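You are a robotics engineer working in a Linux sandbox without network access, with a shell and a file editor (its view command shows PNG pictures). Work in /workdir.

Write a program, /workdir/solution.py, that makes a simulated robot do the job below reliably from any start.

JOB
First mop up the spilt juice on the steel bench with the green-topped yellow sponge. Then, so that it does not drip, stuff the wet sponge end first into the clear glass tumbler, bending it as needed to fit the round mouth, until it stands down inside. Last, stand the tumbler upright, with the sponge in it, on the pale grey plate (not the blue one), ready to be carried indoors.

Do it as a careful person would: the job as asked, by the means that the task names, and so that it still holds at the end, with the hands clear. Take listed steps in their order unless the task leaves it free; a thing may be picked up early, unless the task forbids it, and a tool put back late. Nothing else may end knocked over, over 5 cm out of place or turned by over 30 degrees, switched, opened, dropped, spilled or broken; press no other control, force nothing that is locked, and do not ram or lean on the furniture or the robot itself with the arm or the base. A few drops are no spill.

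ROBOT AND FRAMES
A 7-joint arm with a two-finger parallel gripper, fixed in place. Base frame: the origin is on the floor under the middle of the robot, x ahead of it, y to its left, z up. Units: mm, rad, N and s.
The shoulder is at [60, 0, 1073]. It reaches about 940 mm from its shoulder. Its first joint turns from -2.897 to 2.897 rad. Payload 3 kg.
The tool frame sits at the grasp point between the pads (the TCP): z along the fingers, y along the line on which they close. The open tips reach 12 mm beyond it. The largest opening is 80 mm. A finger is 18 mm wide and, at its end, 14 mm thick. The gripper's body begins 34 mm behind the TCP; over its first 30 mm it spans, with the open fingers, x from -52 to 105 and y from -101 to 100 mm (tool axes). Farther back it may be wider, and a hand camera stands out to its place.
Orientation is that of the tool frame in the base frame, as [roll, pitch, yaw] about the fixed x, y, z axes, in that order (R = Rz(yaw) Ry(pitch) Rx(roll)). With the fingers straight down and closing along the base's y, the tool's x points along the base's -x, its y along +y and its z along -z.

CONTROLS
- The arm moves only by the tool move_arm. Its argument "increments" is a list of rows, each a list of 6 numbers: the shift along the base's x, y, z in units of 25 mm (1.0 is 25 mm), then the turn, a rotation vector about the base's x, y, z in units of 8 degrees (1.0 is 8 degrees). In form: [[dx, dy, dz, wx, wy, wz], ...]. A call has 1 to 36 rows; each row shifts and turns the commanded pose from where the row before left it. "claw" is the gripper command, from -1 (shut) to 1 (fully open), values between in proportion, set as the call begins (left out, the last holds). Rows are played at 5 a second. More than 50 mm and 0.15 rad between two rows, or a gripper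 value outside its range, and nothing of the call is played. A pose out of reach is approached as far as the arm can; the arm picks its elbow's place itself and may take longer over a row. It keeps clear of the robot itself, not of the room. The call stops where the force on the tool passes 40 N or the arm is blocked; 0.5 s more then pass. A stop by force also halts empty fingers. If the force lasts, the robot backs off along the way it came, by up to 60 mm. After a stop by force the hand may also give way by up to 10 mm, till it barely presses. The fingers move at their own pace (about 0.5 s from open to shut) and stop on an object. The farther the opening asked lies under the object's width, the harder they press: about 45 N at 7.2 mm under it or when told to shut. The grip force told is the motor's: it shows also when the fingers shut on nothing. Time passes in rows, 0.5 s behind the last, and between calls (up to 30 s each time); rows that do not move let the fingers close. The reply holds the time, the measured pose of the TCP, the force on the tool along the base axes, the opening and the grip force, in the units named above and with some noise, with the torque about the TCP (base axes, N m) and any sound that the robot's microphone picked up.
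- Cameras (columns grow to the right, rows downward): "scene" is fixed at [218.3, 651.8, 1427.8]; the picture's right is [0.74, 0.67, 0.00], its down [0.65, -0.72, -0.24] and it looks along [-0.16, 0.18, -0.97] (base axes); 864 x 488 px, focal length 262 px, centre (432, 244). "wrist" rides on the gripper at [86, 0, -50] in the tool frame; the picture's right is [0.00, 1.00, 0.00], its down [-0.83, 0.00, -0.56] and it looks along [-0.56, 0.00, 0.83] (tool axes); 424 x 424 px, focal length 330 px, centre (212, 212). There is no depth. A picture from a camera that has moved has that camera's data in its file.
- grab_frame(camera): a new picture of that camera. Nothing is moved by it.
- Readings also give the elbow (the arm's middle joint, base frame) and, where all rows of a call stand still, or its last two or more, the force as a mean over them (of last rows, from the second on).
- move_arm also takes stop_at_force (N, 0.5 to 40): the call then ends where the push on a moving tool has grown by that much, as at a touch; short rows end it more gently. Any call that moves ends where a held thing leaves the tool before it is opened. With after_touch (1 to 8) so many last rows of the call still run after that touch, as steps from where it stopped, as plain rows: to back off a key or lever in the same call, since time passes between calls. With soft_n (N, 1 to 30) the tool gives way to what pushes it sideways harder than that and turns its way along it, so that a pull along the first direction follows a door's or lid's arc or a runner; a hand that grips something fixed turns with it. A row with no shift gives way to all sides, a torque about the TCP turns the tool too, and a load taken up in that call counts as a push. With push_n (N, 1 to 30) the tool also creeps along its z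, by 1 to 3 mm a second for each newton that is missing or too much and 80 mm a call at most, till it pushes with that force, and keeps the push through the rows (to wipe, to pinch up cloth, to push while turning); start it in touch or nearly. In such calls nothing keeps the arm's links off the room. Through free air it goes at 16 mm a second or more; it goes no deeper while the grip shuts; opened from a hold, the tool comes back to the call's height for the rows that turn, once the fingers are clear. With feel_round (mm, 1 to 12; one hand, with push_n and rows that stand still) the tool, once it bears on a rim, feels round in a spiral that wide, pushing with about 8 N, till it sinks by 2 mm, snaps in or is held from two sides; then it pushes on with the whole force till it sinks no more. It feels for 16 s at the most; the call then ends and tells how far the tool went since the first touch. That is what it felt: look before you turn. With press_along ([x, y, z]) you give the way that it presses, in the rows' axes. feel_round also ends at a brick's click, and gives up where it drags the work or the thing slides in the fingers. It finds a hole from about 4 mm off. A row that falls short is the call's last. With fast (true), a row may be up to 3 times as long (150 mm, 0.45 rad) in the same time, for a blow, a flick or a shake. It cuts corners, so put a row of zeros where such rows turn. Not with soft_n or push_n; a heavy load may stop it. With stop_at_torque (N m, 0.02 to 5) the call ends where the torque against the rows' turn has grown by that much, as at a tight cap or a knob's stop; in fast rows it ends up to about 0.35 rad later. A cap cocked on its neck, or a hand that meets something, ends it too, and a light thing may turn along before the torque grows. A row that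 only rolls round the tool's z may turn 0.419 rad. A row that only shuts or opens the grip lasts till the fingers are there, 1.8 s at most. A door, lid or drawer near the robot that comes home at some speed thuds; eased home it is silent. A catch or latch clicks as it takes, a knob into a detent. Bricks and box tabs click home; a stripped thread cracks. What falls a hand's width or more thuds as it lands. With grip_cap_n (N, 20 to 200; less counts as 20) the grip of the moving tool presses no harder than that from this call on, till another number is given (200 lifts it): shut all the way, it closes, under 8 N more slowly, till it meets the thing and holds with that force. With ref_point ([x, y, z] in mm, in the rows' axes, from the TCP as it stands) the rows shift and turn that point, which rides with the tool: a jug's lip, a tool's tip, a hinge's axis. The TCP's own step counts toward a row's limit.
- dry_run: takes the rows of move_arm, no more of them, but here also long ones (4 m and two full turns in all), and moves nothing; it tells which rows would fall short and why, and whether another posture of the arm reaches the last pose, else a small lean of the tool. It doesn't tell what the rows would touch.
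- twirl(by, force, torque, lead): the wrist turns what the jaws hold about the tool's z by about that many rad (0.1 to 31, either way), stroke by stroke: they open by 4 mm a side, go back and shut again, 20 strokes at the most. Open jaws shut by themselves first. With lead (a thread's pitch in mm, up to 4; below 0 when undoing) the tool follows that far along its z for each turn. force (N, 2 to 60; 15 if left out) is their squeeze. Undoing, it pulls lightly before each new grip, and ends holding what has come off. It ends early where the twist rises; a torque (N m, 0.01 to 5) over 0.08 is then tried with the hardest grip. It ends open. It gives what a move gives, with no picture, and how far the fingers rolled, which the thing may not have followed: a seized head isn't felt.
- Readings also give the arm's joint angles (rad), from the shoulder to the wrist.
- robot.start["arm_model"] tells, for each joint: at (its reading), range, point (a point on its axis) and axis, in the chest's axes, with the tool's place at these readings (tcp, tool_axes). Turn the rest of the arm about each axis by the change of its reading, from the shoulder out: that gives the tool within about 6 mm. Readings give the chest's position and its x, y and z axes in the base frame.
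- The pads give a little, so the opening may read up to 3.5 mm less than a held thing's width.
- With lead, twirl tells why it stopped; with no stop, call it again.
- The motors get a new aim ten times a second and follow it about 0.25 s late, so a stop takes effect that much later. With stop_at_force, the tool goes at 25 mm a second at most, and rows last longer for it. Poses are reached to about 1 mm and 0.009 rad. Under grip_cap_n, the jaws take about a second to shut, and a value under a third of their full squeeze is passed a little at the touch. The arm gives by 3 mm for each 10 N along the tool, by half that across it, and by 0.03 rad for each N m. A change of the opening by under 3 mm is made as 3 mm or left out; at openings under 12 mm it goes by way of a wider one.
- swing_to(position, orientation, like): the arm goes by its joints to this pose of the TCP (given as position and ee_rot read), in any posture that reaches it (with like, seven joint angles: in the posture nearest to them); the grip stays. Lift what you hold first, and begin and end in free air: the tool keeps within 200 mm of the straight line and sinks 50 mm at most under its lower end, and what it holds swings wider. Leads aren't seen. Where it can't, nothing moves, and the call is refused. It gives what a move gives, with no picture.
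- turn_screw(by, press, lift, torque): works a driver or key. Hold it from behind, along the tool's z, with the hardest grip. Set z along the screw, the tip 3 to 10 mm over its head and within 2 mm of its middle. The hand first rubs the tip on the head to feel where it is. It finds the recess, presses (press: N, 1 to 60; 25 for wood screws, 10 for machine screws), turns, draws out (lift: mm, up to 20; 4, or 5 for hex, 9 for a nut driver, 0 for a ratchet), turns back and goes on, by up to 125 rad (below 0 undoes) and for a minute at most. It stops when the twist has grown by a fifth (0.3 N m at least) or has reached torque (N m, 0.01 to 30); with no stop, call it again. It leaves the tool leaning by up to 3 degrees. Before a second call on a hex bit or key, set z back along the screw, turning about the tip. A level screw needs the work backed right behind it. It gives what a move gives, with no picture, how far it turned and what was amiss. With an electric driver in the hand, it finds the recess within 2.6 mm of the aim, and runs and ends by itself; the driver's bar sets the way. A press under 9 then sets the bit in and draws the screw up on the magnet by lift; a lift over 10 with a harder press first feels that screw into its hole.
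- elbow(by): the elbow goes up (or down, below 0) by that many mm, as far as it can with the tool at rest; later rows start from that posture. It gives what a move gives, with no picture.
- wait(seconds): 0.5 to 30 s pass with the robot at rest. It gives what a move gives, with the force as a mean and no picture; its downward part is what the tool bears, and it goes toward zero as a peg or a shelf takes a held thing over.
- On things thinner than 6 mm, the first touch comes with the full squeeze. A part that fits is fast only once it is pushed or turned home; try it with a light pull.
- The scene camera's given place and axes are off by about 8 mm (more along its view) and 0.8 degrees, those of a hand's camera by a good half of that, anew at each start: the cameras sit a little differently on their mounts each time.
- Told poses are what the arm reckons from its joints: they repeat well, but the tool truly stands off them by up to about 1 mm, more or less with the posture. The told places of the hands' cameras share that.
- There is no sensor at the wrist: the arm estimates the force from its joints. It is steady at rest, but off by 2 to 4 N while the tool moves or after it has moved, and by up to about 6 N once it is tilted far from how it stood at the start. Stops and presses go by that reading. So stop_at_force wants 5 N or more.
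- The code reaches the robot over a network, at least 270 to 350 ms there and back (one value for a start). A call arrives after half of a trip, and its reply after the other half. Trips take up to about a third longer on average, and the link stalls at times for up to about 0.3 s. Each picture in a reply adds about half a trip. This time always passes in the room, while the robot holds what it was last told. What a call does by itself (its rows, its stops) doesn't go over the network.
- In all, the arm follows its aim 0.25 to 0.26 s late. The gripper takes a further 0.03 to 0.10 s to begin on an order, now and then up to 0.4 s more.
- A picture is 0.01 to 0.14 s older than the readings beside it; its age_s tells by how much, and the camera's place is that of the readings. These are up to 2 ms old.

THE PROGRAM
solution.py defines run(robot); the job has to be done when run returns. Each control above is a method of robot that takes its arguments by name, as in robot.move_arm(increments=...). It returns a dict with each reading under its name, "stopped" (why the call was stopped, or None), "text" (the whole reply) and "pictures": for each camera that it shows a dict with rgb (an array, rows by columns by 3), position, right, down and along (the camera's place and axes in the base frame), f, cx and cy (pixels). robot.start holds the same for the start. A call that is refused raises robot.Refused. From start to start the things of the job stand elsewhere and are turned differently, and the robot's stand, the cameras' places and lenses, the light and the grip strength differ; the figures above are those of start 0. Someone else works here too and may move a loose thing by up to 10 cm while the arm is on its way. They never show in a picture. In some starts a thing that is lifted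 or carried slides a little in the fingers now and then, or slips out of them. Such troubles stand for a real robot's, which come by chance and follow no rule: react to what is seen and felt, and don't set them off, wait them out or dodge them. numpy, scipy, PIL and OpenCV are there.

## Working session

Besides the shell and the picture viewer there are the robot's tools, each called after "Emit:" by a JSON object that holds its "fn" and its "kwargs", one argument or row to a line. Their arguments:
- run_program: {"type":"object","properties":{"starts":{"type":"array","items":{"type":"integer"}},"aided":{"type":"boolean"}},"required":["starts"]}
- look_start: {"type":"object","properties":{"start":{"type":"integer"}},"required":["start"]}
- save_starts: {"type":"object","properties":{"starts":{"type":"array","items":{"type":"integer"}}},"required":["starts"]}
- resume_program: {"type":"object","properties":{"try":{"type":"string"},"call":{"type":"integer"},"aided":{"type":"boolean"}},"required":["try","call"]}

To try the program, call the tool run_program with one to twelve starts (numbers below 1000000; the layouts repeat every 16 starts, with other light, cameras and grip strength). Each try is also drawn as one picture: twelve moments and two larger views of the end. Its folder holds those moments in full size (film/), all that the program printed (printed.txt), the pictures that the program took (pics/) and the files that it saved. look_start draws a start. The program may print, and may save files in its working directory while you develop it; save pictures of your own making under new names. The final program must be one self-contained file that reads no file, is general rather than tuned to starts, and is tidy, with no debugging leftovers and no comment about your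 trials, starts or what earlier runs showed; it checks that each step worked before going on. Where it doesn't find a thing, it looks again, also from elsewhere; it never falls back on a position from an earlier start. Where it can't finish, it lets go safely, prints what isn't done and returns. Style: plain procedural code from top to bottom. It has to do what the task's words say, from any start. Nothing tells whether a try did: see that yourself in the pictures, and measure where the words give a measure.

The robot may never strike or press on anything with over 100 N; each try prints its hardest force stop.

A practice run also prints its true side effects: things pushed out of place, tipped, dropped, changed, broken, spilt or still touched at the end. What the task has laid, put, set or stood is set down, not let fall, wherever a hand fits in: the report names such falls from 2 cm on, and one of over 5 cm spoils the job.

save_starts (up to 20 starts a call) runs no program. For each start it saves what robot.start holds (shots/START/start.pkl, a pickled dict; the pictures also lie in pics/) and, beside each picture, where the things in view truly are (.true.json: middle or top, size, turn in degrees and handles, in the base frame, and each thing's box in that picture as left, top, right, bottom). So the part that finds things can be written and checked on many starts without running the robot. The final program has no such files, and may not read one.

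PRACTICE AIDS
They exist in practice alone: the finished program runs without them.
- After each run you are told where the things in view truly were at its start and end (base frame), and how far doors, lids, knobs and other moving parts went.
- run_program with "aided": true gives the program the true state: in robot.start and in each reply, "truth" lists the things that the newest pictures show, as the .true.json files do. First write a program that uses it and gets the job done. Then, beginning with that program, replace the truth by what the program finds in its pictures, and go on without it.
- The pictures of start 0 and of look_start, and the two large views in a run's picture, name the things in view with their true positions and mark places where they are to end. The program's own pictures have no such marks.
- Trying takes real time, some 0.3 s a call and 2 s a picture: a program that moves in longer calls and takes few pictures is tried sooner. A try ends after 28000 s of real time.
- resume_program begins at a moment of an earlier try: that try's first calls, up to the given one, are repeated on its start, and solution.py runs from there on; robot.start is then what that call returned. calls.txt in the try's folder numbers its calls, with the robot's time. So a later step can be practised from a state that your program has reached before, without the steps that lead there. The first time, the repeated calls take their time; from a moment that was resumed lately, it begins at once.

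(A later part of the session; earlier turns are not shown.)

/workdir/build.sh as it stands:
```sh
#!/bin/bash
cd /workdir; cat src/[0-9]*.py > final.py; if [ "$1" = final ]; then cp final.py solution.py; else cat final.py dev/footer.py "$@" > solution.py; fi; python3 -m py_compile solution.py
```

```bash
cd /workdir && cat -n src/3_seek.py; cat -n src/4_job.py
```

```text
     1	
     2	
     3	# ---------------------------------------------------------------- finding things
     4	
     5	def view_pose(target, distance, az, tilt, pixel=(212, 170)):
     6	    """The pose from which the wrist camera shows the target at that pixel and distance."""
     7	    pose = np.array([0, 0, 0, az, tilt, 0], float)
     8	    sight = np.array([(pixel[0] - 212) / 330, (pixel[1] - 212) / 330, 1.0])
     9	    pose[:3] = target - axes(pose) @ (LENS_AT + LENS_AXES @ sight / np.linalg.norm(sight) * distance)
    10	    return pose
    11	
    12	
    13	def look_at(target, distance, slant=15.0, side=None, pixel=(212, 170)):
    14	    """A picture of a point, taken as nearly from above as is easy; slant is the angle that costs as much as 1."""
    15	    upright = 34.0 + np.degrees(np.arctan((pixel[1] - 212) / 330))
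    16	    options = []
    17	    for turn, off in itertools.product(np.arange(-270, 1, 30), (0, 8, 16, 28, 40, -16, -28)):
    18	        pose = raised(view_pose(target, distance, bearing(target) + turn, upright - off, pixel))
    19	        cost = abs(off) / slant + (turning(pose) if side is None else abs(turn - side) / 30)
    20	        options.append((cost + (3 * max(0.0, heading(pose[3])[1]) if state["held"] else 0.0), [pose]))
    21	    travel(choose(options, "to look from")[0])
    22	    return look()
    23	
    24	
    25	def overviews():
    26	    """Pictures of the bench from high up, one after another, from ever more places."""
    27	    shoulder = state["arm"]["point"][0] * [1, 1, 0]
    28	    for turn, out, side, tilt in ((95, 520, -180, 10), (68, 540, -180, 10), (48, 610, -180, 5), (60, 640, -90, 20),
    29	                                  (85, 640, -90, 20), (110, 600, -120, 15), (35, 620, -180, 0), (75, 430, -180, 20)):
    30	        travel(np.r_[shoulder + out * heading(turn) + (state["bench"] + 355) * UP, turn + side, tilt, 0])
    31	        yield look()
    32	
    33	
    34	def middle_of(view):
    35	    return to_plane(view, [212, 180], UP * state["bench"])
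    36	
    37	
    38	def search(name, view, near=None, reach=340.0):
    39	    """Looks for one of the things in a picture; it has a centre and a score from 0 to 1."""
    40	    finder = dict(tumbler=find_rim, plate=find_plate, sponge=find_sponge, spill=find_spill)[name]
    41	    return finder(view, middle_of(view) if near is None else near, reach)
    42	
    43	
    44	def locate(name, slant=15.0):
    45	    """Finds a thing from close by: where it was last seen, about there, or anywhere on the bench."""
    46	    distance = dict(tumbler=200.0, plate=400.0, sponge=300.0, spill=280.0)[name]
    47	
    48	    def guesses():
    49	        if name in state:
    50	            yield state[name]
    51	            found = search(name, look_at(state[name], 400.0), state[name], 220.0)
    52	            if found:
    53	                yield found["centre"]
    54	        for view in overviews():
    55	            found = search(name, view)
    56	            if found:
    57	                yield found["centre"]
    58	
    59	    for guess in guesses():
    60	        for _ in range(3):
    61	            found = search(name, look_at(guess, distance, slant), guess, 130.0)
    62	            if not found:
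    63	                break
    64	            centred, guess = apart(found["centre"], guess) < 0.1 * distance, found["centre"]
    65	            if centred and found["score"] > 0.5:
    66	                state[name] = guess
    67	                return found
    68	    raise RuntimeError("the %s is not to be seen" % name)
    69	
    70	
    71	def doubt(name):
    72	    """Stops for a new search after an unclear picture, unless such a search has found the thing in this very place."""
    73	    if apart(state[name], state["doubted"]) > 6:
    74	        state["doubted"] = state[name]
    75	        raise RuntimeError("the %s is not seen where it was" % name)
    76	
    77	
    78	def confirm_tumbler(view):
    79	    if ring_clarity(view, state["tumbler"] + UP, RIM_RADIUS + 0.5) < 0.7:
    80	        doubt("tumbler")
    81	
    82	
    83	def survey():
    84	    """Rough places of all four things."""
    85	    best = {}
    86	    for count, view in enumerate(overviews(), 1):
    87	        for name in ("tumbler", "plate", "sponge", "spill"):
    88	            found = search(name, view)
    89	            if found and (name not in best or found["score"] > best[name]["score"]):
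    90	                best[name] = found
    91	        if count >= 3 and len(best) == 4:
    92	            break
    93	    state.update({name: found["centre"] for name, found in best.items()})
    94	    for name in ("tumbler", "plate", "sponge", "spill"):
    95	        if name not in best:
    96	            locate(name)
    97	
    98	
    99	def calibrate():
   100	    """Views the tumbler's rim from several sides, which gives the camera's mount and the bench's height."""
   101	    for _ in range(3):
   102	        rims = [locate("tumbler")]
   103	        for side, distance, pixel in ((-180, 240, (212, 140)), (-120, 190, (150, 150)), (-60, 230, (270, 130)),
   104	                                      (0, 200, (212, 200))):
   105	            view = look_at(state["tumbler"], distance, 30.0, side, pixel)
   106	            rims.append(find_rim(view, state["tumbler"], 25.0))
   107	        rims = [rim for rim in rims if rim]
   108	        mount, centre, misfit = fit_mount(rims) if len(rims) >= 4 else (None, None, np.inf)
   109	        if misfit < 0.9:
   110	            state.update(mount=mount, rim=centre, bench=centre[2] - RIM_HEIGHT)
   111	            return
   112	    raise RuntimeError("the views of the tumbler do not agree")
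     1	
     2	
     3	# ---------------------------------------------------------------- the sponge
     4	
     5	def sponge_grip(sponge, az, offset, tilt, roll=0.0):
     6	    """The pose for a grip across the sponge, offset along its length."""
     7	    z = state["bench"] + GRIP_HEIGHT + 0.7 * abs(roll)
     8	    return np.r_[sponge["centre"][:2] + offset * heading(az)[:2], z, az, tilt, roll]
     9	
    10	
    11	def any_grips(sponge):
    12	    reach = SPONGE[0] / 2 - 18
    13	    for turn, offset, tilt, roll in itertools.product((0, 180), (0, -0.5, 0.5, -1, 1), (0, 10, -10, -18, 20, 30, 40), (0, -7, 7)):
    14	        pose = sponge_grip(sponge, sponge["az"] + turn, offset * reach, tilt, roll)
    15	        yield abs(tilt) / 25 + abs(roll) / 8 + abs(offset) * 0.7 + crowding(pose) + turning(pose), [pose, raised(pose)]
    16	
    17	
    18	def end_grips(sponge):
    19	    for turn in (0, 180):
    20	        pose = sponge_grip(sponge, sponge["az"] + turn, -END_OFFSET, END_TILT)
    21	        if abs(wrap(pose[3] - state["wipe"])) < 35:
    22	            yield crowding(pose), [pose, raised(pose)]
    23	
    24	
    25	def take_sponge(sponge, grips):
    26	    """Looks again from just above the sponge that lies flat, then grips it."""
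    27	    pose = choose(list(grips(sponge)), "to grip the sponge")[0]
    28	    travel(raised(pose), claw=1.0)
    29	    view = look()
    30	    seen, rim = find_sponge(view, sponge["centre"], 160.0), find_rim(view, state["tumbler"], 130.0, 0.55)
    31	    if rim and apart(rim["centre"], state["tumbler"]) > 8:
    32	        state["tumbler"] = rim["centre"]
    33	        raise RuntimeError("the tumbler has been moved")
    34	    if not seen or apart(seen["centre"], sponge["centre"]) > 5 or abs(wrap(2 * (seen["az"] - sponge["az"]))) > 12:
    35	        doubt("sponge")
    36	    if lower_to(pose, 10.0) > 4:
    37	        raise RuntimeError("the hand met something over the sponge")
    38	    grip(SPONGE_OPENING)
    39	    if not holding():
    40	        raise RuntimeError("the fingers missed the sponge")
    41	    lying = block(sponge["centre"], sponge["az"], *SPONGE[:2], state["bench"], state["bench"] + SPONGE[2])
    42	    state.update(held="sponge", handled=True, level=pose[4:], load=(lying - pose[:3]) @ axes(pose))
    43	
    44	
    45	def release(opening=80.0):
    46	    state.update(held=None, load=np.zeros((0, 3)))
    47	    grip(opening)
    48	
    49	
    50	def wipe_poses(az, juice):
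    51	    """The poses of the hand, holding the sponge by its end, for overlapping strokes over the juice."""
    52	    frame = np.array([heading(az), heading(az + 90)])
    53	    flat = juice @ frame.T
    54	    middle, half = (flat.max(0) + flat.min(0)) / 2, np.maximum(np.ptp(flat, axis=0) / 2 - [22, 12], [22, 12])
    55	    poses = []
    56	    for lane, across in enumerate(np.linspace(-half[1], half[1], int(2 * half[1] / 32) + 2)):
    57	        for along in (-half[0], half[0])[::1 if lane % 2 == 0 else -1]:
    58	            point = (middle + [along - END_OFFSET, across]) @ frame
    59	            poses.append(np.r_[point[:2], state["bench"] + GRIP_HEIGHT - 2.5, az, END_TILT - 3, 0])
    60	    return poses
    61	
    62	
    63	def plan_wipe(juice):
    64	    options = []
    65	    for az in np.arange(-180, 180, 15):
    66	        poses = wipe_poses(az, juice)
    67	        poses = poses[:2] + poses[-2:]
    68	        options.append((max(crowding(pose) for pose in poses) + abs(wrap(az - bearing(poses[0]) + 30)) / 90, poses))
    69	    return choose(options, "to wipe the bench")[0][3]
    70	
    71	
    72	def lay_sponge_on_spill():
    73	    """Lays the held sponge on the spill as it lay before, turned so that the hand can take it by its end."""
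    74	    options = []
    75	    for az in (state["wipe"], state["wipe"] + 180):
    76	        pose = np.r_[state["spill"], az, state["level"]]
    77	        pose = at_height(shifted(pose, -axes(pose) @ state["load"].mean(0)), state["bench"] + hanging(pose))
    78	        options.append((crowding(pose) + turning(pose), [pose, raised(pose)]))
    79	    pose = choose(options, "to lay the sponge down")[0]
    80	    travel(shifted(pose, 25 * UP))
    81	    lower_to(pose, 10.0)
    82	    release()
    83	    state["sponge"] = state["spill"]
    84	    go(raised(state["pose"]))
    85	
    86	
    87	def topple(sponge):
    88	    """Tips a sponge that stands on an edge onto a broad side, with the shut fingers."""
    89	    options, height = [], sponge["size"][2]
    90	    for way, turn in itertools.product((sponge["az"] + 90, sponge["az"] - 90), (0, 90, 180, 270)):
    91	        top = np.r_[sponge["centre"][:2], state["bench"] + height - 4, way + turn, 0, 0]
    92	        start, end = shifted(top, -42 * heading(way)), shifted(top, (0.35 * height + 5) * heading(way))
    93	        landing = sponge["centre"] + (height / 2 + 15) * heading(way)
    94	        cost = crowding(start) + crowding(end) + max(0.0, 110 - apart(landing, state["tumbler"])) / 10 + turning(start)
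    95	        options.append((cost + apart(landing, state["spill"] + [0, 40, 0]) / 40, [start, end, raised(start)]))
    96	    start, end = choose(options, "to tip the sponge over")[:2]
    97	    travel(raised(start), claw=-1.0)
    98	    lower_to(start, 8.0)
    99	    move(end, speed=25.0, stop_at_force=10.0)
   100	    go(raised(state["pose"]), speed=80.0)
   101	
   102	
   103	def take_sponge_by_its_end():
   104	    """Brings the sponge to the spill and takes it by one end, with the hand leaning back."""
   105	    for _ in range(5):
   106	        sponge = locate("sponge")
   107	        if sponge["size"][2] > SPONGE[2]:
   108	            topple(sponge)
   109	        elif apart(sponge["centre"], state["spill"]) < 40 and easiest(list(end_grips(sponge))):
   110	            take_sponge(sponge, end_grips)
   111	            end = sponge_in_hand(look())
   112	            if end and abs(end["width"] - SPONGE[1]) < 6 and end["reach"] > 68:
   113	                state["width"] = end["width"]
   114	                return end
   115	            release()
   116	        else:
   117	            take_sponge(sponge, any_grips)
   118	            lay_sponge_on_spill()
   119	    raise RuntimeError("the sponge cannot be taken by its end")
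   120	
   121	
   122	def juice_left():
   123	    """Points of the bench, at and about the spill, that still look orange; seen in strips past the held sponge."""
   124	    views = [look_at(state["spill"], 290.0, 25.0, pixel=(212, 28))]
   125	    points, middle = grid(state["spill"], 75.0, 1.0, state["bench"]), state["pose"]
   126	    for shift in (38.0, -38.0):
   127	        go(shifted(middle, shift * heading(middle[3])))
   128	        views.append(look())
   129	    near = cKDTree(state["juice"]).query(points)[0] < 15
   130	    wet = np.zeros(near.shape, bool)
   131	    for view in views:
   132	        hidden = cv2.dilate(held_patch(view).astype(np.uint8), np.ones((11, 11))) > 0
   133	        orange = sample(view, np.where(hidden, np.nan, view["red"] - view["blue"]), points)
   134	        wet |= near & (orange > 0.16)
   135	    return points[sum(blobs(wet, 12), np.zeros(wet.shape)) > 0]
   136	
   137	
   138	def mop():
   139	    """Wipes to and fro over the spill until the camera finds no juice there."""
   140	    juice = state["juice"]
   141	    for _ in range(3):
   142	        poses = wipe_poses(state["wipe"], juice)
   143	        if state["pose"][2] > poses[0][2] + 10:
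   144	            travel(shifted(poses[0], 15 * UP))
   145	        go(*poses, *poses[-2::-1], speed=35.0)
   146	        go(shifted(state["pose"], 30 * UP), speed=60.0)
   147	        juice = juice_left()
   148	        if not len(juice):
   149	            state["mopped"] = True
   150	            return
   151	    raise RuntimeError("juice is still on the bench")
   152	
   153	
   154	def upright_pose(end, az, tip):
   155	    """The pose in which the held sponge hangs straight down with its tip at a point."""
   156	    tool = axes([0, 0, 0, az, END_TILT - 90, 0])
   157	    tool = Rotation.align_vectors([-UP], [tool @ end["along"]])[0].as_matrix() @ tool
   158	    return pose_of(tip - tool @ end["tip"], tool)
   159	
   160	
   161	def held_end(before):
   162	    """The held sponge's free end and a picture of it; stops if it can no longer go into the tumbler first."""
   163	    view = look()
   164	    end = sponge_in_hand(view, state["width"]) or before
   165	    if end["reach"] < 64 or abs(end["droop"]) > 18 or abs(end["skew"]) > 10:
   166	        raise RuntimeError("the sponge has slid in the fingers")
   167	    return end, view
   168	
   169	
   170	def stuff(end):
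   171	    """Turns the sponge end down, lines it up with the mouth by eye and pushes it in."""
   172	    end, rim, options = held_end(end)[0], state["tumbler"], []
   173	    for az in np.arange(-180, 180, 15):
   174	        deep = upright_pose(end, az, rim - (end["reach"] - STUFF_HEIGHT) * UP)
   175	        options.append((crowding(deep, "tumbler") + turning(deep) + max(0.0, heading(az)[1]), [deep, shifted(deep, 110 * UP)]))
   176	    az = choose(options, "over the tumbler")[0][3]
   177	    travel(upright_pose(end, az, rim + 26 * UP))
   178	    end, view = held_end(end)
   179	    confirm_tumbler(view)
   180	    mouth = upright_pose(end, az, rim + 8 * UP)
   181	    go(mouth, speed=40.0)
   182	    if lower_to(shifted(mouth, -32 * UP), 8.0, 15.0) > 4:
   183	        raise RuntimeError("the sponge does not go into the mouth")
   184	    confirm_tumbler(look())
   185	    lower_to(at_height(state["pose"], rim[2] + STUFF_HEIGHT), 15.0)
   186	    release()
   187	    state["tallest"] = RIM_HEIGHT + 40
   188	    go(shifted(state["pose"], 15 * UP - 45 * axes(state["pose"])[:, 2]), speed=60.0)
   189	
   190	
   191	# ---------------------------------------------------------------- the tumbler
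   192	
   193	def inspect_tumbler():
   194	    """Looks straight down on the tumbler; returns the upper end of the sponge in it, or None."""
   195	    return sponge_in_tumbler(locate("tumbler", 4.0)["view"])
   196	
   197	
   198	def stands_down(end):
   199	    return end["top"][2] < state["tumbler"][2] + SEATED_HEIGHT + 11
   200	
   201	
   202	def seat(end):
   203	    """Presses the sponge down with the fingertips until it stands on the tumbler's floor."""
   204	    options = []
   205	    for turn, tilt in itertools.product((0, 180), (0, 12, -12, 24, -24)):
   206	        tips = 12 * np.cos(np.radians(tilt)) + 9 * abs(np.sin(np.radians(tilt)))
   207	        pose = np.r_[(end["top"] + state["tumbler"])[:2] / 2, state["tumbler"][2] + SEATED_HEIGHT - 5 + tips, end["across"] + turn, tilt, 0]
   208	        pose[:2] -= 12 * axes(pose)[:2, 2]
   209	        options.append((abs(tilt) / 12 + turning(pose), [pose, raised(pose)]))
   210	    pose = choose(options, "to press the sponge down")[0]
   211	    travel(raised(pose), claw=20 / 40.0 - 1.0)
   212	    confirm_tumbler(look())
   213	    short = lower_to(pose, 18.0)
   214	    go(raised(state["pose"]), speed=60.0)
   215	    if short > 6:
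   216	        raise RuntimeError("the sponge does not go down in the tumbler")
   217	    state["seated"] = True
   218	
   219	
   220	def pinch_pose(rim, side, hand, tilt):
   221	    """The pose for a pinch of the wall on one side of a rim; hand (1 or -1) says which way the camera faces."""
   222	    lean = Rotation.from_rotvec(heading(side + 90) * WALL_TAPER, degrees=True).as_matrix()
   223	    point = rim + (RIM_RADIUS - 0.8) * heading(side) - (PINCH_DEPTH - abs(tilt) / 5) * UP
   224	    return pose_of(point, lean @ axes([0, 0, 0, side + 90 * hand, tilt, 0]))
   225	
   226	
   227	def plate_poses(hand, tilt):
   228	    """Ways to hold the tumbler on the plate, at its middle or, if that is far out, a little nearer."""
   229	    towards, rim = bearing(state["plate"]), state["plate"] + (PLATE_FLOOR + RIM_HEIGHT - PLATE_HEIGHT) * UP
   230	    for turn, short in itertools.product(np.arange(-100, 101, 25), (0, 10, 20)):
   231	        pose = pinch_pose(rim - short * heading(towards), towards + 180 + turn, hand, tilt)
   232	        yield short / 8 + abs(turn) / 400, [shifted(pose, 36 * UP), pose]
   233	
   234	
   235	def take_tumbler(end):
   236	    """Pinches the tumbler's wall beside a flat side of the sponge; returns the hand and tilt of the pinch."""
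   237	    options = []
   238	    for hand, tilt in itertools.product((1, -1), (0, 12, -12, 22, -22, 32)):
   239	        if options and abs(tilt) / 12 > min(option[0] for option in options):
   240	            continue
   241	        there = easiest(list(plate_poses(hand, tilt)))
   242	        for side in (end["across"], end["across"] + 180) if there else ():
   243	            pose = pinch_pose(state["tumbler"], side, hand, tilt)
   244	            strained = strain([pose, raised(pose)])[0]
   245	            if strained < 1:
   246	                swing = abs(wrist_roll(pose) - wrist_roll(there[1][0])) / 4
   247	                narrow = (end["top"] - state["tumbler"]) @ heading(side) / 6
   248	                options.append((abs(tilt) / 12 + there[0] + 3 * strained + swing + narrow + crowding(pose, "tumbler"), side, hand, tilt))
   249	    if not options:
   250	        raise RuntimeError("no grip on the tumbler reaches the plate")
   251	    _, side, hand, tilt = min(options)
   252	    pose = pinch_pose(state["tumbler"], side, hand, tilt)
   253	    travel(raised(shifted(pose, 1.5 * heading(side))), claw=PINCH_OPENING / 40.0 - 1.0)
   254	    confirm_tumbler(look())
   255	    if lower_to(shifted(pose, 1.5 * heading(side)), 16.0) > 5:
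   256	        raise RuntimeError("the fingers do not get over the tumbler's wall")
   257	    go(pose, speed=20.0)
   258	    grip(0.0, 6)
   259	    if not holding() or state["reply"]["opening"] > 9:
   260	        release(PINCH_OPENING)
   261	        raise RuntimeError("the fingers missed the tumbler's wall")
   262	    state["held"] = "tumbler"
   263	    return hand, tilt
   264	
   265	
   266	def leave_tumbler():
   267	    """Opens the pinch and draws the fingers up."""
   268	    release(PINCH_OPENING)
   269	    go(shifted(state["pose"], 35 * UP), speed=40.0)
   270	    go(raised(state["pose"]))
   271	
   272	
   273	def carry_to_plate(hand, tilt):
   274	    """Carries the tumbler low along the bench's front and stands it on the plate; back, if the plate is not there."""
   275	    start, centre = state["pose"], state["tumbler"]
   276	    over, down = choose(list(plate_poses(hand, tilt)), "over the plate")
   277	    route, ring = [at_height(start, over[2]), over], PLATE_RADIUS + RIM_RADIUS
   278	    if apart(centre, state["plate"]) > ring + 50:
   279	        back = np.clip(state["plate"][1] - centre[1], 0.6 * ring, 0.97 * ring)
   280	        gate = [np.sign(centre[0] - state["plate"][0]) * np.sqrt(ring ** 2 - back ** 2), -back, 0]
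   281	        route.insert(1, shifted(over, gate))
   282	    go(*route, speed=110.0)
   283	    seen = ring_clarity(look(), state["plate"], PLATE_RADIUS) > 0.6
   284	    if lower_to(shifted(down, -1.5 * UP), 8.0) < 7 or seen:
   285	        state["tumbler"] = down[:3] - RIM_RADIUS * heading(down[3] - 90 * hand) + PINCH_DEPTH * UP
   286	        return leave_tumbler()
   287	    go(*route[::-1], speed=110.0)
   288	    lower_to(shifted(start, -1.5 * UP), 8.0)
   289	    leave_tumbler()
   290	    raise RuntimeError("the tumbler did not meet the plate's floor")
   291	
   292	
   293	# ---------------------------------------------------------------- the job
   294	
   295	def begin(robot):
   296	    model, chest = robot.start["arm_model"], np.array(robot.start["chest position"], float)
   297	    hinges = np.array(model["axis"], float)
   298	    arm = dict(at=np.array(model["at"]), range=np.array(model["range"]), point=np.array(model["point"]) + chest,
   299	               axis=hinges / np.linalg.norm(hinges, axis=1, keepdims=True), tcp=np.array(model["tcp"]) + chest,
   300	               tool=Rotation.from_matrix(np.array(model["tool_axes"]).T).as_matrix())
   301	    state.clear()
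   302	    state.update(robot=robot, arm=arm, mount=np.zeros(6), bench=BENCH_HEIGHT, tallest=RIM_HEIGHT,
   303	                 held=None, load=np.zeros((0, 3)), handled=False, mopped=False, seated=False, doubted=np.zeros(3))
   304	    note(robot.start)
   305	
   306	
   307	def let_go():
   308	    """Sets down whatever is still in the fingers and takes the hand up."""
   309	    try:
   310	        if state["held"] == "tumbler":
   311	            lower_to(at_height(state["pose"], state["bench"] + RIM_HEIGHT - PINCH_DEPTH - 1.5), 8.0)
   312	            leave_tumbler()
   313	        elif state["held"]:
   314	            go(raised(state["pose"]), speed=60.0)
   315	            lay_sponge_on_spill()
   316	    except (RuntimeError, state["robot"].Refused):
   317	        if state["held"]:
   318	            lower_to(at_height(state["pose"], state["bench"] + hanging(state["pose"])), 10.0)
   319	        release()
   320	    move(raised(state["pose"]), speed=80.0)
   321	
   322	
   323	def work():
   324	    """Does what is still to be done; True once the tumbler is seen on the plate with the sponge in it."""
   325	    if "juice" not in state:
   326	        survey()
   327	        calibrate()
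   328	        state["juice"] = locate("spill")["points"]
   329	    if state["seated"]:
   330	        locate("plate")
   331	    end = inspect_tumbler() if state["mopped"] else None
   332	    if not end:
   333	        state.update(seated=False, wipe=plan_wipe(state["juice"]))
   334	        free_end = take_sponge_by_its_end()
   335	        if not state["mopped"]:
   336	            mop()
   337	        stuff(free_end)
   338	    elif not state["seated"] or not stands_down(end):
   339	        seat(end)
   340	    elif apart(state["tumbler"], state["plate"]) > 34:
   341	        state["tallest"] = RIM_HEIGHT + SEATED_HEIGHT + PLATE_FLOOR
   342	        carry_to_plate(*take_tumbler(end))
   343	    else:
   344	        go(shifted(state["pose"], 60 * UP - 60 * heading(bearing(state["pose"]))))
   345	        return True
   346	    return False
   347	
   348	
   349	def run(robot):
   350	    begin(robot)
   351	    for _ in range(16):
   352	        try:
   353	            if work():
   354	                print("Done: the juice is mopped up and the tumbler stands on the grey plate with the sponge in it.")
   355	                return
   356	        except (RuntimeError, robot.Refused) as setback:
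   357	            print("Setback:", setback)
   358	            let_go()
   359	    steps = ["mopping up the juice", "standing the sponge in the tumbler", "standing the tumbler on the grey plate"]
   360	    print("Not done:", ", ".join(steps[state["mopped"] + state["seated"]:]) + ".")
```

```bash
cd /workdir && sed -i 's/state.update(mount=mount, rim=centre/state.update(mount=mount, tumbler=centre/' src/3_seek.py && cat dev/footer.py dev/fault.py dev/f1.py dev/ed.py dev/lg.sh dev/vw.py dev/rs.py dev/sm.py; ls runs | tail -12; ls runs/014_start52
```

```text
# ---- development logging
import functools as _ft, pickle as _pk, time as _tm, traceback as _tb
_log = open("log.txt", "w"); _views = []; _depth = [0]; _calls = [0]
def _fmt(x):
    if isinstance(x, dict): return "{" + ", ".join("%s:%s" % (k, _fmt(v)) for k, v in x.items() if k not in ("view", "pixels", "points", "rgb", "free", "light", "red", "blue", "frame")) + "}" if "rgb" not in x else "view#%s" % x.get("n")
    if isinstance(x, np.ndarray): return str(np.round(x, 1).tolist()) if x.size < 12 else "arr%s" % (x.shape,)
    if isinstance(x, (float, np.floating)): return "%.2f" % x
    if isinstance(x, (tuple, list)): return "(" + ", ".join(_fmt(v) for v in x[:6]) + ")"
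    return getattr(x, "__name__", None) or str(x)
def _w(*a): _log.write(" " * _depth[0] + " ".join(str(x) for x in a) + "\n"); _log.flush()
def _trace(name, enter):
    f = globals()[name]
    @_ft.wraps(f)
    def g(*a, **k):
        if enter: _w(">", name, "t=%s" % state["reply"]["clock"], _fmt(a) if name in ("locate",) else ""); _depth[0] += 1
        try: r = f(*a, **k)
        finally: _depth[0] -= enter
        if not enter or r is not None and name != "locate": _w("=", name, _fmt(a[0]) if a and isinstance(a[0], dict) and "rgb" in a[0] else "", _fmt(r))
        return r
    globals()[name] = g
for _n in "survey calibrate locate topple take_sponge lay_sponge_on_spill mop stuff seat take_tumbler carry_to_plate let_go".split(): _trace(_n, 1)
for _n in "find_rim find_plate find_sponge find_spill fit_mount sponge_in_hand ring_clarity sponge_in_tumbler juice_left plan_wipe lower_to".split(): _trace(_n, 0)
class _Spy:
    def __init__(s, r): s.r = r; s.start = r.start; s.Refused = r.Refused
    def __getattr__(s, n):
        def call(**k):
            _calls[0] += 1
            r = getattr(s.r, n)(**k)
            if n == "grab_frame":
                tr = {t["name"]: t for t in r.get("truth", [])}
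                _views.append(dict(cam=r["pictures"][k["camera"]], truth=tr, state={a: b for a, b in state.items() if a not in ("robot", "arm", "reply")}, opening=state["reply"]["opening"]))
                _w("c%d look #%d" % (_calls[0], len(_views) - 1), *["%s%s%s" % (a[:3], tr[a]["centre"], " tilt%s" % tr[a]["tilt"] if tr[a].get("tilt") else "") for a in ("sponge", "tumbler", "serving plate") if a in tr])
            elif "position" in r:
                e = np.degrees(r["ee_rot"])
                _w("c%d %s n=%d t=%s" % (_calls[0], n, len(k.get("increments", [])), r["clock"]), r["position"], "az%.0f tl%.0f" % (e[2], -e[1]), "F", r["force"], "op", r["opening"], "gf", r["gripper_force"], "q", np.round(r["joint angles"], 1).tolist(), r["stopped"] or "", r.get("sound", ""), r["text"][:300].replace("\n"," ") if "short" in r["text"] or "reach" in r["text"] else "")
            return r
        return call
_look = look
def look():
    v = _look(); v["n"] = len(_views) - 1; return v
_print = print
def print(*a): _w("PRINT", *a); _print(*a)
_run = run
def run(robot):
    try: _run(_Spy(robot))
    except Exception: _w(_tb.format_exc()); raise
    finally: _pk.dump(_views, open("views.pkl", "wb"))

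# ---- fault injection: (function, what, amount), each used once, in order
import inspect as _ins
_LAYOUT = {598:0,564:1,543:2,314:3,423:4,556:5,492:6,404:7,685:8,392:9,568:10,619:11,405:12,451:13,399:14,577:15}
_todo = []
_ga = _Spy.__getattr__
def _getattr(s, n):
    call = _ga(s, n)
    if n != "move_arm": return call
    def faulty(**k):
        stack = [f.function for f in _ins.stack(0)]
        rows = k["increments"]
        if _todo and _todo[0][1] == "drop" and _todo[0][0] in stack and state["held"] and len(rows) > 7:
            where = _todo.pop(0)[2]
            if where > 1:   # distance of the TCP from the plate's middle
                path = state["pose"][:3] + 25 * np.cumsum(np.array(rows)[:, :3], 0)
                rel = state["tumbler"] - state["pose"][:3]
                final = state["plate"] - path[-1]
                d = apart(path + final, state["plate"]); m = int(np.argmax(d < where))
                share = (d[m - 1] - where) / (d[m - 1] - d[m])
                rows = rows[:m] + [list(np.array(rows[m]) * share)]
            else: rows = rows[:max(1, int(len(rows) * where))]
            call(increments=rows)
            op = 0 if state["held"] == "tumbler" else SPONGE_OPENING
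            _w("FAULT drop", state["held"])
            call(increments=[[0.0] * 6] * 5, claw=1.0 if op else -0.6)
            r = dict(call(increments=[[0.0] * 6] * 4, claw=op / 40 - 1)); r["stopped"] = "the held thing left the tool"
            return r
        return call(**k)
    return faulty
_Spy.__getattr__ = _getattr
def _inject(name):
    f = globals()[name]
    def g(*a, **k):
        if _todo and _todo[0][0] == name and _todo[0][1] != "drop":
            _, what, d = _todo.pop(0); _w("FAULT shift", what, d)
            state[what] = state[what] + np.r_[d, 0]
            if what == "sponge": a[0]["centre"] = state[what]
            if what == "tumbler" and isinstance(a[0], dict) and "top" in a[0]: a[0]["top"] = a[0]["top"] + np.r_[d, 0]
        return f(*a, **k)
    g.__name__ = name
    globals()[name] = g
for _n in ("stuff", "seat", "take_tumbler", "carry_to_plate", "take_sponge"): _inject(_n)
_survey = survey
def survey():
    _survey()
    x = [t for t in state["robot"].start["truth"] if t["name"] == "sponge"] or [v["truth"]["sponge"] for v in _views if "sponge" in v["truth"]]
    _todo[:] = FAULTS[_LAYOUT[int(round(x[0]["centre"][0]))]]
FAULTS = {
 0: [("stuff","drop",0.5), ("carry_to_plate","drop",60)],
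 1: [("stuff","drop",0.8), ("carry_to_plate","drop",100)],
 2: [("stuff","drop",1.0), ("carry_to_plate","drop",135)],
 3: [("juice_left","drop",0.9), ("carry_to_plate","drop",80)],
 4: [("lay_sponge_on_spill","drop",0.45), ("carry_to_plate","drop",120)],
 5: [("stuff","tumbler",[45,-20]), ("seat","tumbler",[-30,-30]), ("carry_to_plate","plate",[10,-55])],
 6: [("take_sponge","sponge",[40,30]), ("take_tumbler","tumbler",[25,20]), ("carry_to_plate","plate",[70,-60])],
 7: [("stuff","drop",0.65), ("carry_to_plate","drop",150)],
}
def sub(p, a, b, new):
    s=open(p).read(); i=s.index(a); j=s.index(b, i) if b else len(s)
    open(p,'w').write(s[:i]+new+s[j:])
def rep(p, old, new, n=1):
    s=open(p).read(); assert s.count(old)==n, (old, s.count(old)); open(p,'w').write(s.replace(old,new))
H,A,V,S,J=['/workdir/src/'+f for f in ('0_head.py','1_arm.py','2_vision.py','3_seek.py','4_job.py')]
#!/bin/bash
# usage: lg.sh run from to [pattern to drop]
sed -n "$2,$3p" /workdir/runs/$1/log.txt | grep -Ev "${4:-^$}" | sed -E 's/ q \[[^]]*\]//; s/\.0([],])/\1/g; s/ ser\[[^]]*\]//; s/^ +//' | cut -c1-190
import sys,pickle,cv2,numpy as np
# usage: vw.py cols scale run:idx,idx run:idx ...
cols=int(sys.argv[1]); sc=float(sys.argv[2]); ims=[]
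for a in sys.argv[3:]:
    r,ids=a.split(':'); V=pickle.load(open('/workdir/runs/%s/views.pkl'%r,'rb'))
    for i in ids.split(','):
        im=cv2.resize(V[int(i)]['cam']['rgb'][...,::-1].copy(),None,fx=sc,fy=sc,interpolation=cv2.INTER_AREA if sc<1 else cv2.INTER_CUBIC)
        cv2.putText(im,r+'#'+i,(3,14),0,0.45,(0,255,255),1); ims.append(im)
h,w=ims[0].shape[:2]; rows=(len(ims)+cols-1)//cols
M=np.zeros((rows*h,cols*w,3),np.uint8)
for k,i in enumerate(ims): M[k//cols*h:k//cols*h+h,k%cols*w:k%cols*w+w]=i
cv2.imwrite('/workdir/pics/m.png',M)
import pickle, sys, numpy as np
# usage: rs.py run view start  -> prints python that restores the state
run, view, start = sys.argv[1], int(sys.argv[2]), int(sys.argv[3])
st = pickle.load(open('/workdir/runs/%s/views.pkl' % run, 'rb'))[view]['state']
s0 = pickle.load(open('/workdir/shots/%d/start.pkl' % (start % 16), 'rb'))
def lit(x):
    if isinstance(x, np.ndarray): return 'np.array(%r).reshape(%r)' % (np.round(x, 3).ravel().tolist(), x.shape)
    if isinstance(x, np.generic): return repr(x.item())
    if isinstance(x, dict): return '{' + ','.join('%r:%s' % (k, lit(v)) for k, v in x.items()) + '}'
    return repr(x)
if 'juice' in st: st['juice'] = st['juice'][::7]
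print('_SAVED =', lit({k: v for k, v in st.items() if k not in ('aim', 'pose')}))
print('_S0 =', lit({k: s0[k] for k in ('arm_model', 'chest position')}))
print('''
_begin = begin
def begin(robot):
    robot.start = dict(robot.start); robot.start.update(_S0)
    _begin(robot); state.update(_SAVED)
''')
import sys,glob,re,pickle,numpy as np
# usage: sm.py runnumber  -> summary per start
for d in sorted(glob.glob('/workdir/runs/%03d_*'%int(sys.argv[1])),key=lambda d:int(d.split('start')[1])):
    L=open(d+'/log.txt').read().split('\n'); s=int(d.split('start')[1])
    cl=[l.split()[-1] for l in L if 'ring_clarity' in l]
    tp=[re.search(r'top:\[[^,]*,[^,]*, ([^\]]*)',l).group(1) for l in L if 'sponge_in_tumbler' in l and 'top' in l]
    jl=[l.split('juice_left')[1].strip() for l in L if 'juice_left' in l]
    t=[re.search(r't=([\d.]+)',l).group(1) for l in L if 't=' in l and 'move_arm' in l][-1]
    print('%s (L%d) t=%s clar %s top %s juice %s'%(d.split('/')[-1],s%16,t,' '.join(cl),' '.join(tp),' '.join(jl)))
    print('    hand',' '.join('%.0f/%.0f/%.0f'%tuple(float(re.search(k+r':([-\d.]+)',l).group(1)) for k in ('reach','skew','droop')) if 'reach' in l else 'None' for l in L if '= sponge_in_hand' in l),'| short',' '.join(l.split()[-1] for l in L if '= lower_to' in l and abs(float(l.split()[-1]))>2.5))
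    prev={}
    for n,l in enumerate(L,1):
        if 'FAULT' in l or '> topple' in l or 'PRINT' in l and 'Done:' not in l or 'Error' in l: print('    %d %s'%(n,l.strip()[:140]))
        m=re.search(r'\]  ?(\S.*)$',l.split(' q ')[-1]) if 'move_arm' in l else None
        if m and m.group(1).strip() and not ('n=4' in l and 'left the tool' in l) and 'as much as was asked' not in l: print('    %d %s | %s'%(n,l.split(' az')[0].strip(),m.group(1)[:110]))
        if ' look #' in l:
            for k in ('tum','ser'):
                m=re.search(k+r'(\[[^\]]*\])',l)
                if m:
                    p=np.array(eval(m.group(1)))
                    if k in prev and np.linalg.norm(p-prev[k])>5 and p[2]<910 and prev[k][2]<910: print('    %d MOVED %s %s -> %s'%(n,k,prev[k],p))
                    prev[k]=p
            m=re.search(r'spo(\[[^\]]*\])',l)
            if m:
                p=np.array(eval(m.group(1)))
                if 'spo' in prev and np.linalg.norm(p-prev['spo'])>5: print('    %d MOVED spo %s -> %s'%(n,prev['spo'],p))
                prev['spo']=p
        if 'move_arm' in l and float(re.search(r'gf (\S+)',l).group(1))>1.5 or '> seat' in l or 'ring_clarity' in l: prev.pop('spo',None)
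013_start22
013_start23
013_start40
013_start43
014_start48
014_start49
014_start50
014_start51
014_start52
014_start53
014_start54
014_start55
calls.txt
film
film.png
log.txt
pics
printed.txt
solution.py
views.pkl
```

```bash
cd /workdir && ./build.sh final && python3 dev/sm.py 14 | cut -c1-200 | awk '!seen[$0]++' | head -120
```

```text
014_start48 (L0) t=879.5 clar 0.95 0.89 0.91 0.92 top 986.2 963.9 juice []
    hand 78/-0/0 79/-1/3 80/-0/0 80/-0/0 81/-1/0 | short 42.64
    91 FAULT drop sponge
    94 PRINT Setback: the sponge slipped out of the fingers
    185 FAULT drop tumbler
    188 PRINT Setback: the arm did not get there: the held thing left the tool
    229 PRINT Setback: the tumbler is not to be seen
    266 PRINT Setback: the tumbler is not to be seen
    303 PRINT Setback: the tumbler is not to be seen
    340 PRINT Setback: the tumbler is not to be seen
    380 PRINT Setback: the tumbler is not to be seen
    417 PRINT Setback: the tumbler is not to be seen
    454 PRINT Setback: the tumbler is not to be seen
    494 PRINT Setback: the tumbler is not to be seen
    534 PRINT Setback: the tumbler is not to be seen
    571 PRINT Setback: the tumbler is not to be seen
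    608 PRINT Setback: the tumbler is not to be seen
    648 PRINT Setback: the tumbler is not to be seen
    650 PRINT Not done: standing the tumbler on the grey plate.
014_start49 (L1) t=472.9 clar 0.95 0.89 0.88 0.90 0.81 0.82 0.70 0.16 0.91 top 983.0 965.6 984.7 983.0 984.0 982.5 973.8 juice []
    hand 79/-1/0 79/-0/2 80/-0/0 80/-0/-0 81/1/0 | short 41.88 3.18 3.78
    109 > topple t=135.0
    122 > topple t=157.9
    211 FAULT drop tumbler
    214 PRINT Setback: the arm did not get there: the held thing left the tool
    255 PRINT Setback: the tumbler is not to be seen
    323 PRINT Setback: the tumbler is not seen where it was
014_start50 (L2) t=450.2 clar  top  juice []
    hand 79/1/0 80/1/3 | short 38.26 38.56 38.56 38.76 38.56 38.36 38.46 38.46 38.56 38.96 38.56 38.76 38.56 38.86 38.66
    92 FAULT drop sponge
    95 PRINT Setback: the sponge slipped out of the fingers
    121 PRINT Setback: the hand met something over the sponge
    142 PRINT Setback: the hand met something over the sponge
    163 PRINT Setback: the hand met something over the sponge
    184 PRINT Setback: the hand met something over the sponge
    205 PRINT Setback: the hand met something over the sponge
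    226 PRINT Setback: the hand met something over the sponge
    247 PRINT Setback: the hand met something over the sponge
    268 PRINT Setback: the hand met something over the sponge
    289 PRINT Setback: the hand met something over the sponge
    310 PRINT Setback: the hand met something over the sponge
    331 PRINT Setback: the hand met something over the sponge
    352 PRINT Setback: the hand met something over the sponge
    373 PRINT Setback: the hand met something over the sponge
    394 PRINT Setback: the hand met something over the sponge
    415 PRINT Setback: the hand met something over the sponge
    418 PRINT Not done: standing the sponge in the tumbler, standing the tumbler on the grey plate.
014_start51 (L3) t=353.7 clar 0.91 0.90 0.93 0.89 0.88 0.65 top 986.3 960.9 967.5 968.6 juice []
    hand 79/-1/0 78/-1/0 78/-0/3 78/0/2 | short 47.10 17.40
    81 FAULT drop sponge
    84 PRINT Setback: the sponge slipped out of the fingers
    179 FAULT drop tumbler
    182 PRINT Setback: the arm did not get there: the held thing left the tool
014_start52 (L4) t=2129.9 clar  top  juice arr(5575, 3) arr(5625, 3) arr(5695, 3) arr(4785, 3) arr(4780, 3) arr(4780, 3) arr(4996, 3) arr(5112, 3) arr(4954, 3) arr(5313, 3) arr(5252, 3) arr(5194, 3) a
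    hand 81/0/0 78/1/0 80/1/0 80/0/0 81/1/0 80/1/0 80/0/0 79/1/0 79/0/0 78/0/0 78/0/0 79/1/0 81/0/0 79/1/0 80/-0/0 | short 
    57 FAULT drop sponge
    60 PRINT Setback: the sponge slipped out of the fingers
    134 PRINT Setback: juice is still on the bench
    193 PRINT Setback: juice is still on the bench
    252 PRINT Setback: juice is still on the bench
    311 PRINT Setback: juice is still on the bench
    370 PRINT Setback: juice is still on the bench
    430 PRINT Setback: juice is still on the bench
    490 PRINT Setback: juice is still on the bench
    549 PRINT Setback: juice is still on the bench
    608 PRINT Setback: juice is still on the bench
    667 PRINT Setback: juice is still on the bench
    726 PRINT Setback: juice is still on the bench
    785 PRINT Setback: juice is still on the bench
    845 PRINT Setback: juice is still on the bench
    904 PRINT Setback: juice is still on the bench
    964 PRINT Setback: juice is still on the bench
    972 PRINT Not done: mopping up the juice, standing the sponge in the tumbler, standing the tumbler on the grey plate.
014_start53 (L5) t=315.4 clar 0.18 0.95 0.89 0.01 0.93 0.93 0.05 0.93 0.93 top 986.1 986.7 965.7 966.2 972.6 juice []
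    hand 77/-1/0 78/-0/2 77/0/-0 79/-0/0 79/-0/-0 80/1/-0 | short 10.82 2.62
    90 FAULT shift tumbler [45, -20]
    98 PRINT Setback: the tumbler is not seen where it was
    153 FAULT shift tumbler [-30, -30]
    158 PRINT Setback: the tumbler is not seen where it was
    194 FAULT shift plate [10, -55]
    208 PRINT Setback: the tumbler did not meet the plate's floor
014_start54 (L6) t=736.7 clar 0.96 0.87 0.93 0.11 0.92 0.08 0.90 top 987.2 968.9 968.7 969.1 juice []
    hand 80/-1/0 80/-2/2 81/-2/1 | short 19.32 2.90
    47 FAULT shift sponge [40, 30]
    53 PRINT Setback: the sponge is not seen where it was
    140 FAULT shift tumbler [25, 20]
    145 PRINT Setback: the tumbler is not seen where it was
    168 FAULT shift plate [70, -60]
    182 PRINT Setback: the tumbler did not meet the plate's floor
    206 c104 move_arm n=33 t=249.3 [7.3, 654.8, 978.6] | stopped in row 30: the held thing left the tool; the commanded pose is now the measured one  
    207 PRINT Setback: the tumbler slipped out of the fingers
    212 MOVED tum [364. 537. 906.] -> [ 22. 586. 908.]
    212 MOVED ser [ -7. 744. 872.] -> [-12. 765. 872.]
    245 PRINT Setback: the tumbler is not to be seen
    282 PRINT Setback: the tumbler is not to be seen
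    319 PRINT Setback: the tumbler is not to be seen
    356 PRINT Setback: the tumbler is not to be seen
    393 PRINT Setback: the tumbler is not to be seen
    430 PRINT Setback: the tumbler is not to be seen
    467 PRINT Setback: the tumbler is not to be seen
    504 PRINT Setback: the tumbler is not to be seen
    544 PRINT Setback: the tumbler is not to be seen
    581 PRINT Setback: the tumbler is not to be seen
    583 PRINT Not done: standing the tumbler on the grey plate.
014_start55 (L7) t=817.5 clar 0.96 0.90 0.89 0.88 top 988.4 969.7 juice []
    hand 78/-1/0 78/-2/2 79/-1/0 79/-0/-0 80/-1/-0 | short 41.34
    196 MOVED tum [282. 518. 906.] -> [ 95. 510. 898.]
    377 PRINT Setback: the tumbler is not to be seen
    414 PRINT Setback: the tumbler is not to be seen
    451 PRINT Setback: the tumbler is not to be seen
    491 PRINT Setback: the tumbler is not to be seen
    528 PRINT Setback: the tumbler is not to be seen
    565 PRINT Setback: the tumbler is not to be seen
    602 PRINT Setback: the tumbler is not to be seen
    639 PRINT Setback: the tumbler is not to be seen
    641 PRINT Not done: standing the tumbler on the grey plate.
```

Emit:
{"fn": "run_program", "kwargs": {
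  "starts": [100,101,102]
}}

```text
start 100: the program ran to its end; ended at 195 s after 81 calls; force stops 0; side effects: none; picture: runs/015_start100/film.png
truly, at the start (base frame, mm): sponge middle [423.0, 507.0, 876.0]; glass top [298.0, 565.0, 872.0], turned 67.0 degrees; tumbler middle [298.0, 565.0, 906.0], turned 67.0 degrees; serving plate middle [60.0, 731.0, 872.0], turned 4.0 degrees
truly, at the end (base frame, mm): sponge middle [60.0, 729.0, 926.0]; tumbler middle [60.0, 728.0, 912.0], turned 32.0 degrees; serving plate middle [60.0, 731.0, 872.0], turned 4.0 degrees
truly, parts that move: smoker box lid turns from 0 (shut) to 110 (open) degrees: -0 at the start, -0 to -0 on the way, -0 at the end
Done: the juice is mopped up and the tumbler stands on the grey plate with the sponge in it.

start 101: the program ran to its end; ended at 210 s after 82 calls; force stops 0; side effects: none; picture: runs/015_start101/film.png
truly, at the start (base frame, mm): sponge middle [556.0, 620.0, 876.0]; tumbler middle [377.0, 679.0, 906.0], turned 138.0 degrees; serving plate middle [80.0, 800.0, 872.0], turned 0.0 degrees
truly, at the end (base frame, mm): sponge middle [78.0, 802.0, 925.0]; glass top [78.0, 801.0, 878.0], turned 101.0 degrees; tumbler middle [78.0, 801.0, 912.0], turned 101.0 degrees; serving plate middle [80.0, 800.0, 872.0], turned 0.0 degrees
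truly, parts that move: smoker box lid turns from 0 (shut) to 110 (open) degrees: -0 at the start, -0 to -0 on the way, -0 at the end; left bench drawer slides from 0 (shut) to 380 (open) mm: 0 at the start, 0 to 0 on the way, 0 at the end
Done: the juice is mopped up and the tumbler stands on the grey plate with the sponge in it.

start 102: the program ran to its end; ended at 209 s after 81 calls; force stops 0; side effects: none; picture: runs/015_start102/film.png
truly, at the start (base frame, mm): sponge middle [492.0, 497.0, 876.0]; glass top [367.0, 534.0, 872.0], turned 69.0 degrees; tumbler middle [367.0, 534.0, 906.0], turned 69.0 degrees; serving plate middle [-6.0, 745.0, 872.0], turned 0.0 degrees
truly, at the end (base frame, mm): sponge middle [-7.0, 744.0, 926.0]; glass top [-7.0, 743.0, 878.0], turned 41.0 degrees; tumbler middle [-7.0, 743.0, 912.0], turned 41.0 degrees; serving plate middle [-6.0, 745.0, 872.0], turned 0.0 degrees
truly, parts that move: smoker box lid turns from 0 (shut) to 110 (open) degrees: -0 at the start, -0 to -0 on the way, -0 at the end
Done: the juice is mopped up and the tumbler stands on the grey plate with the sponge in it.
```

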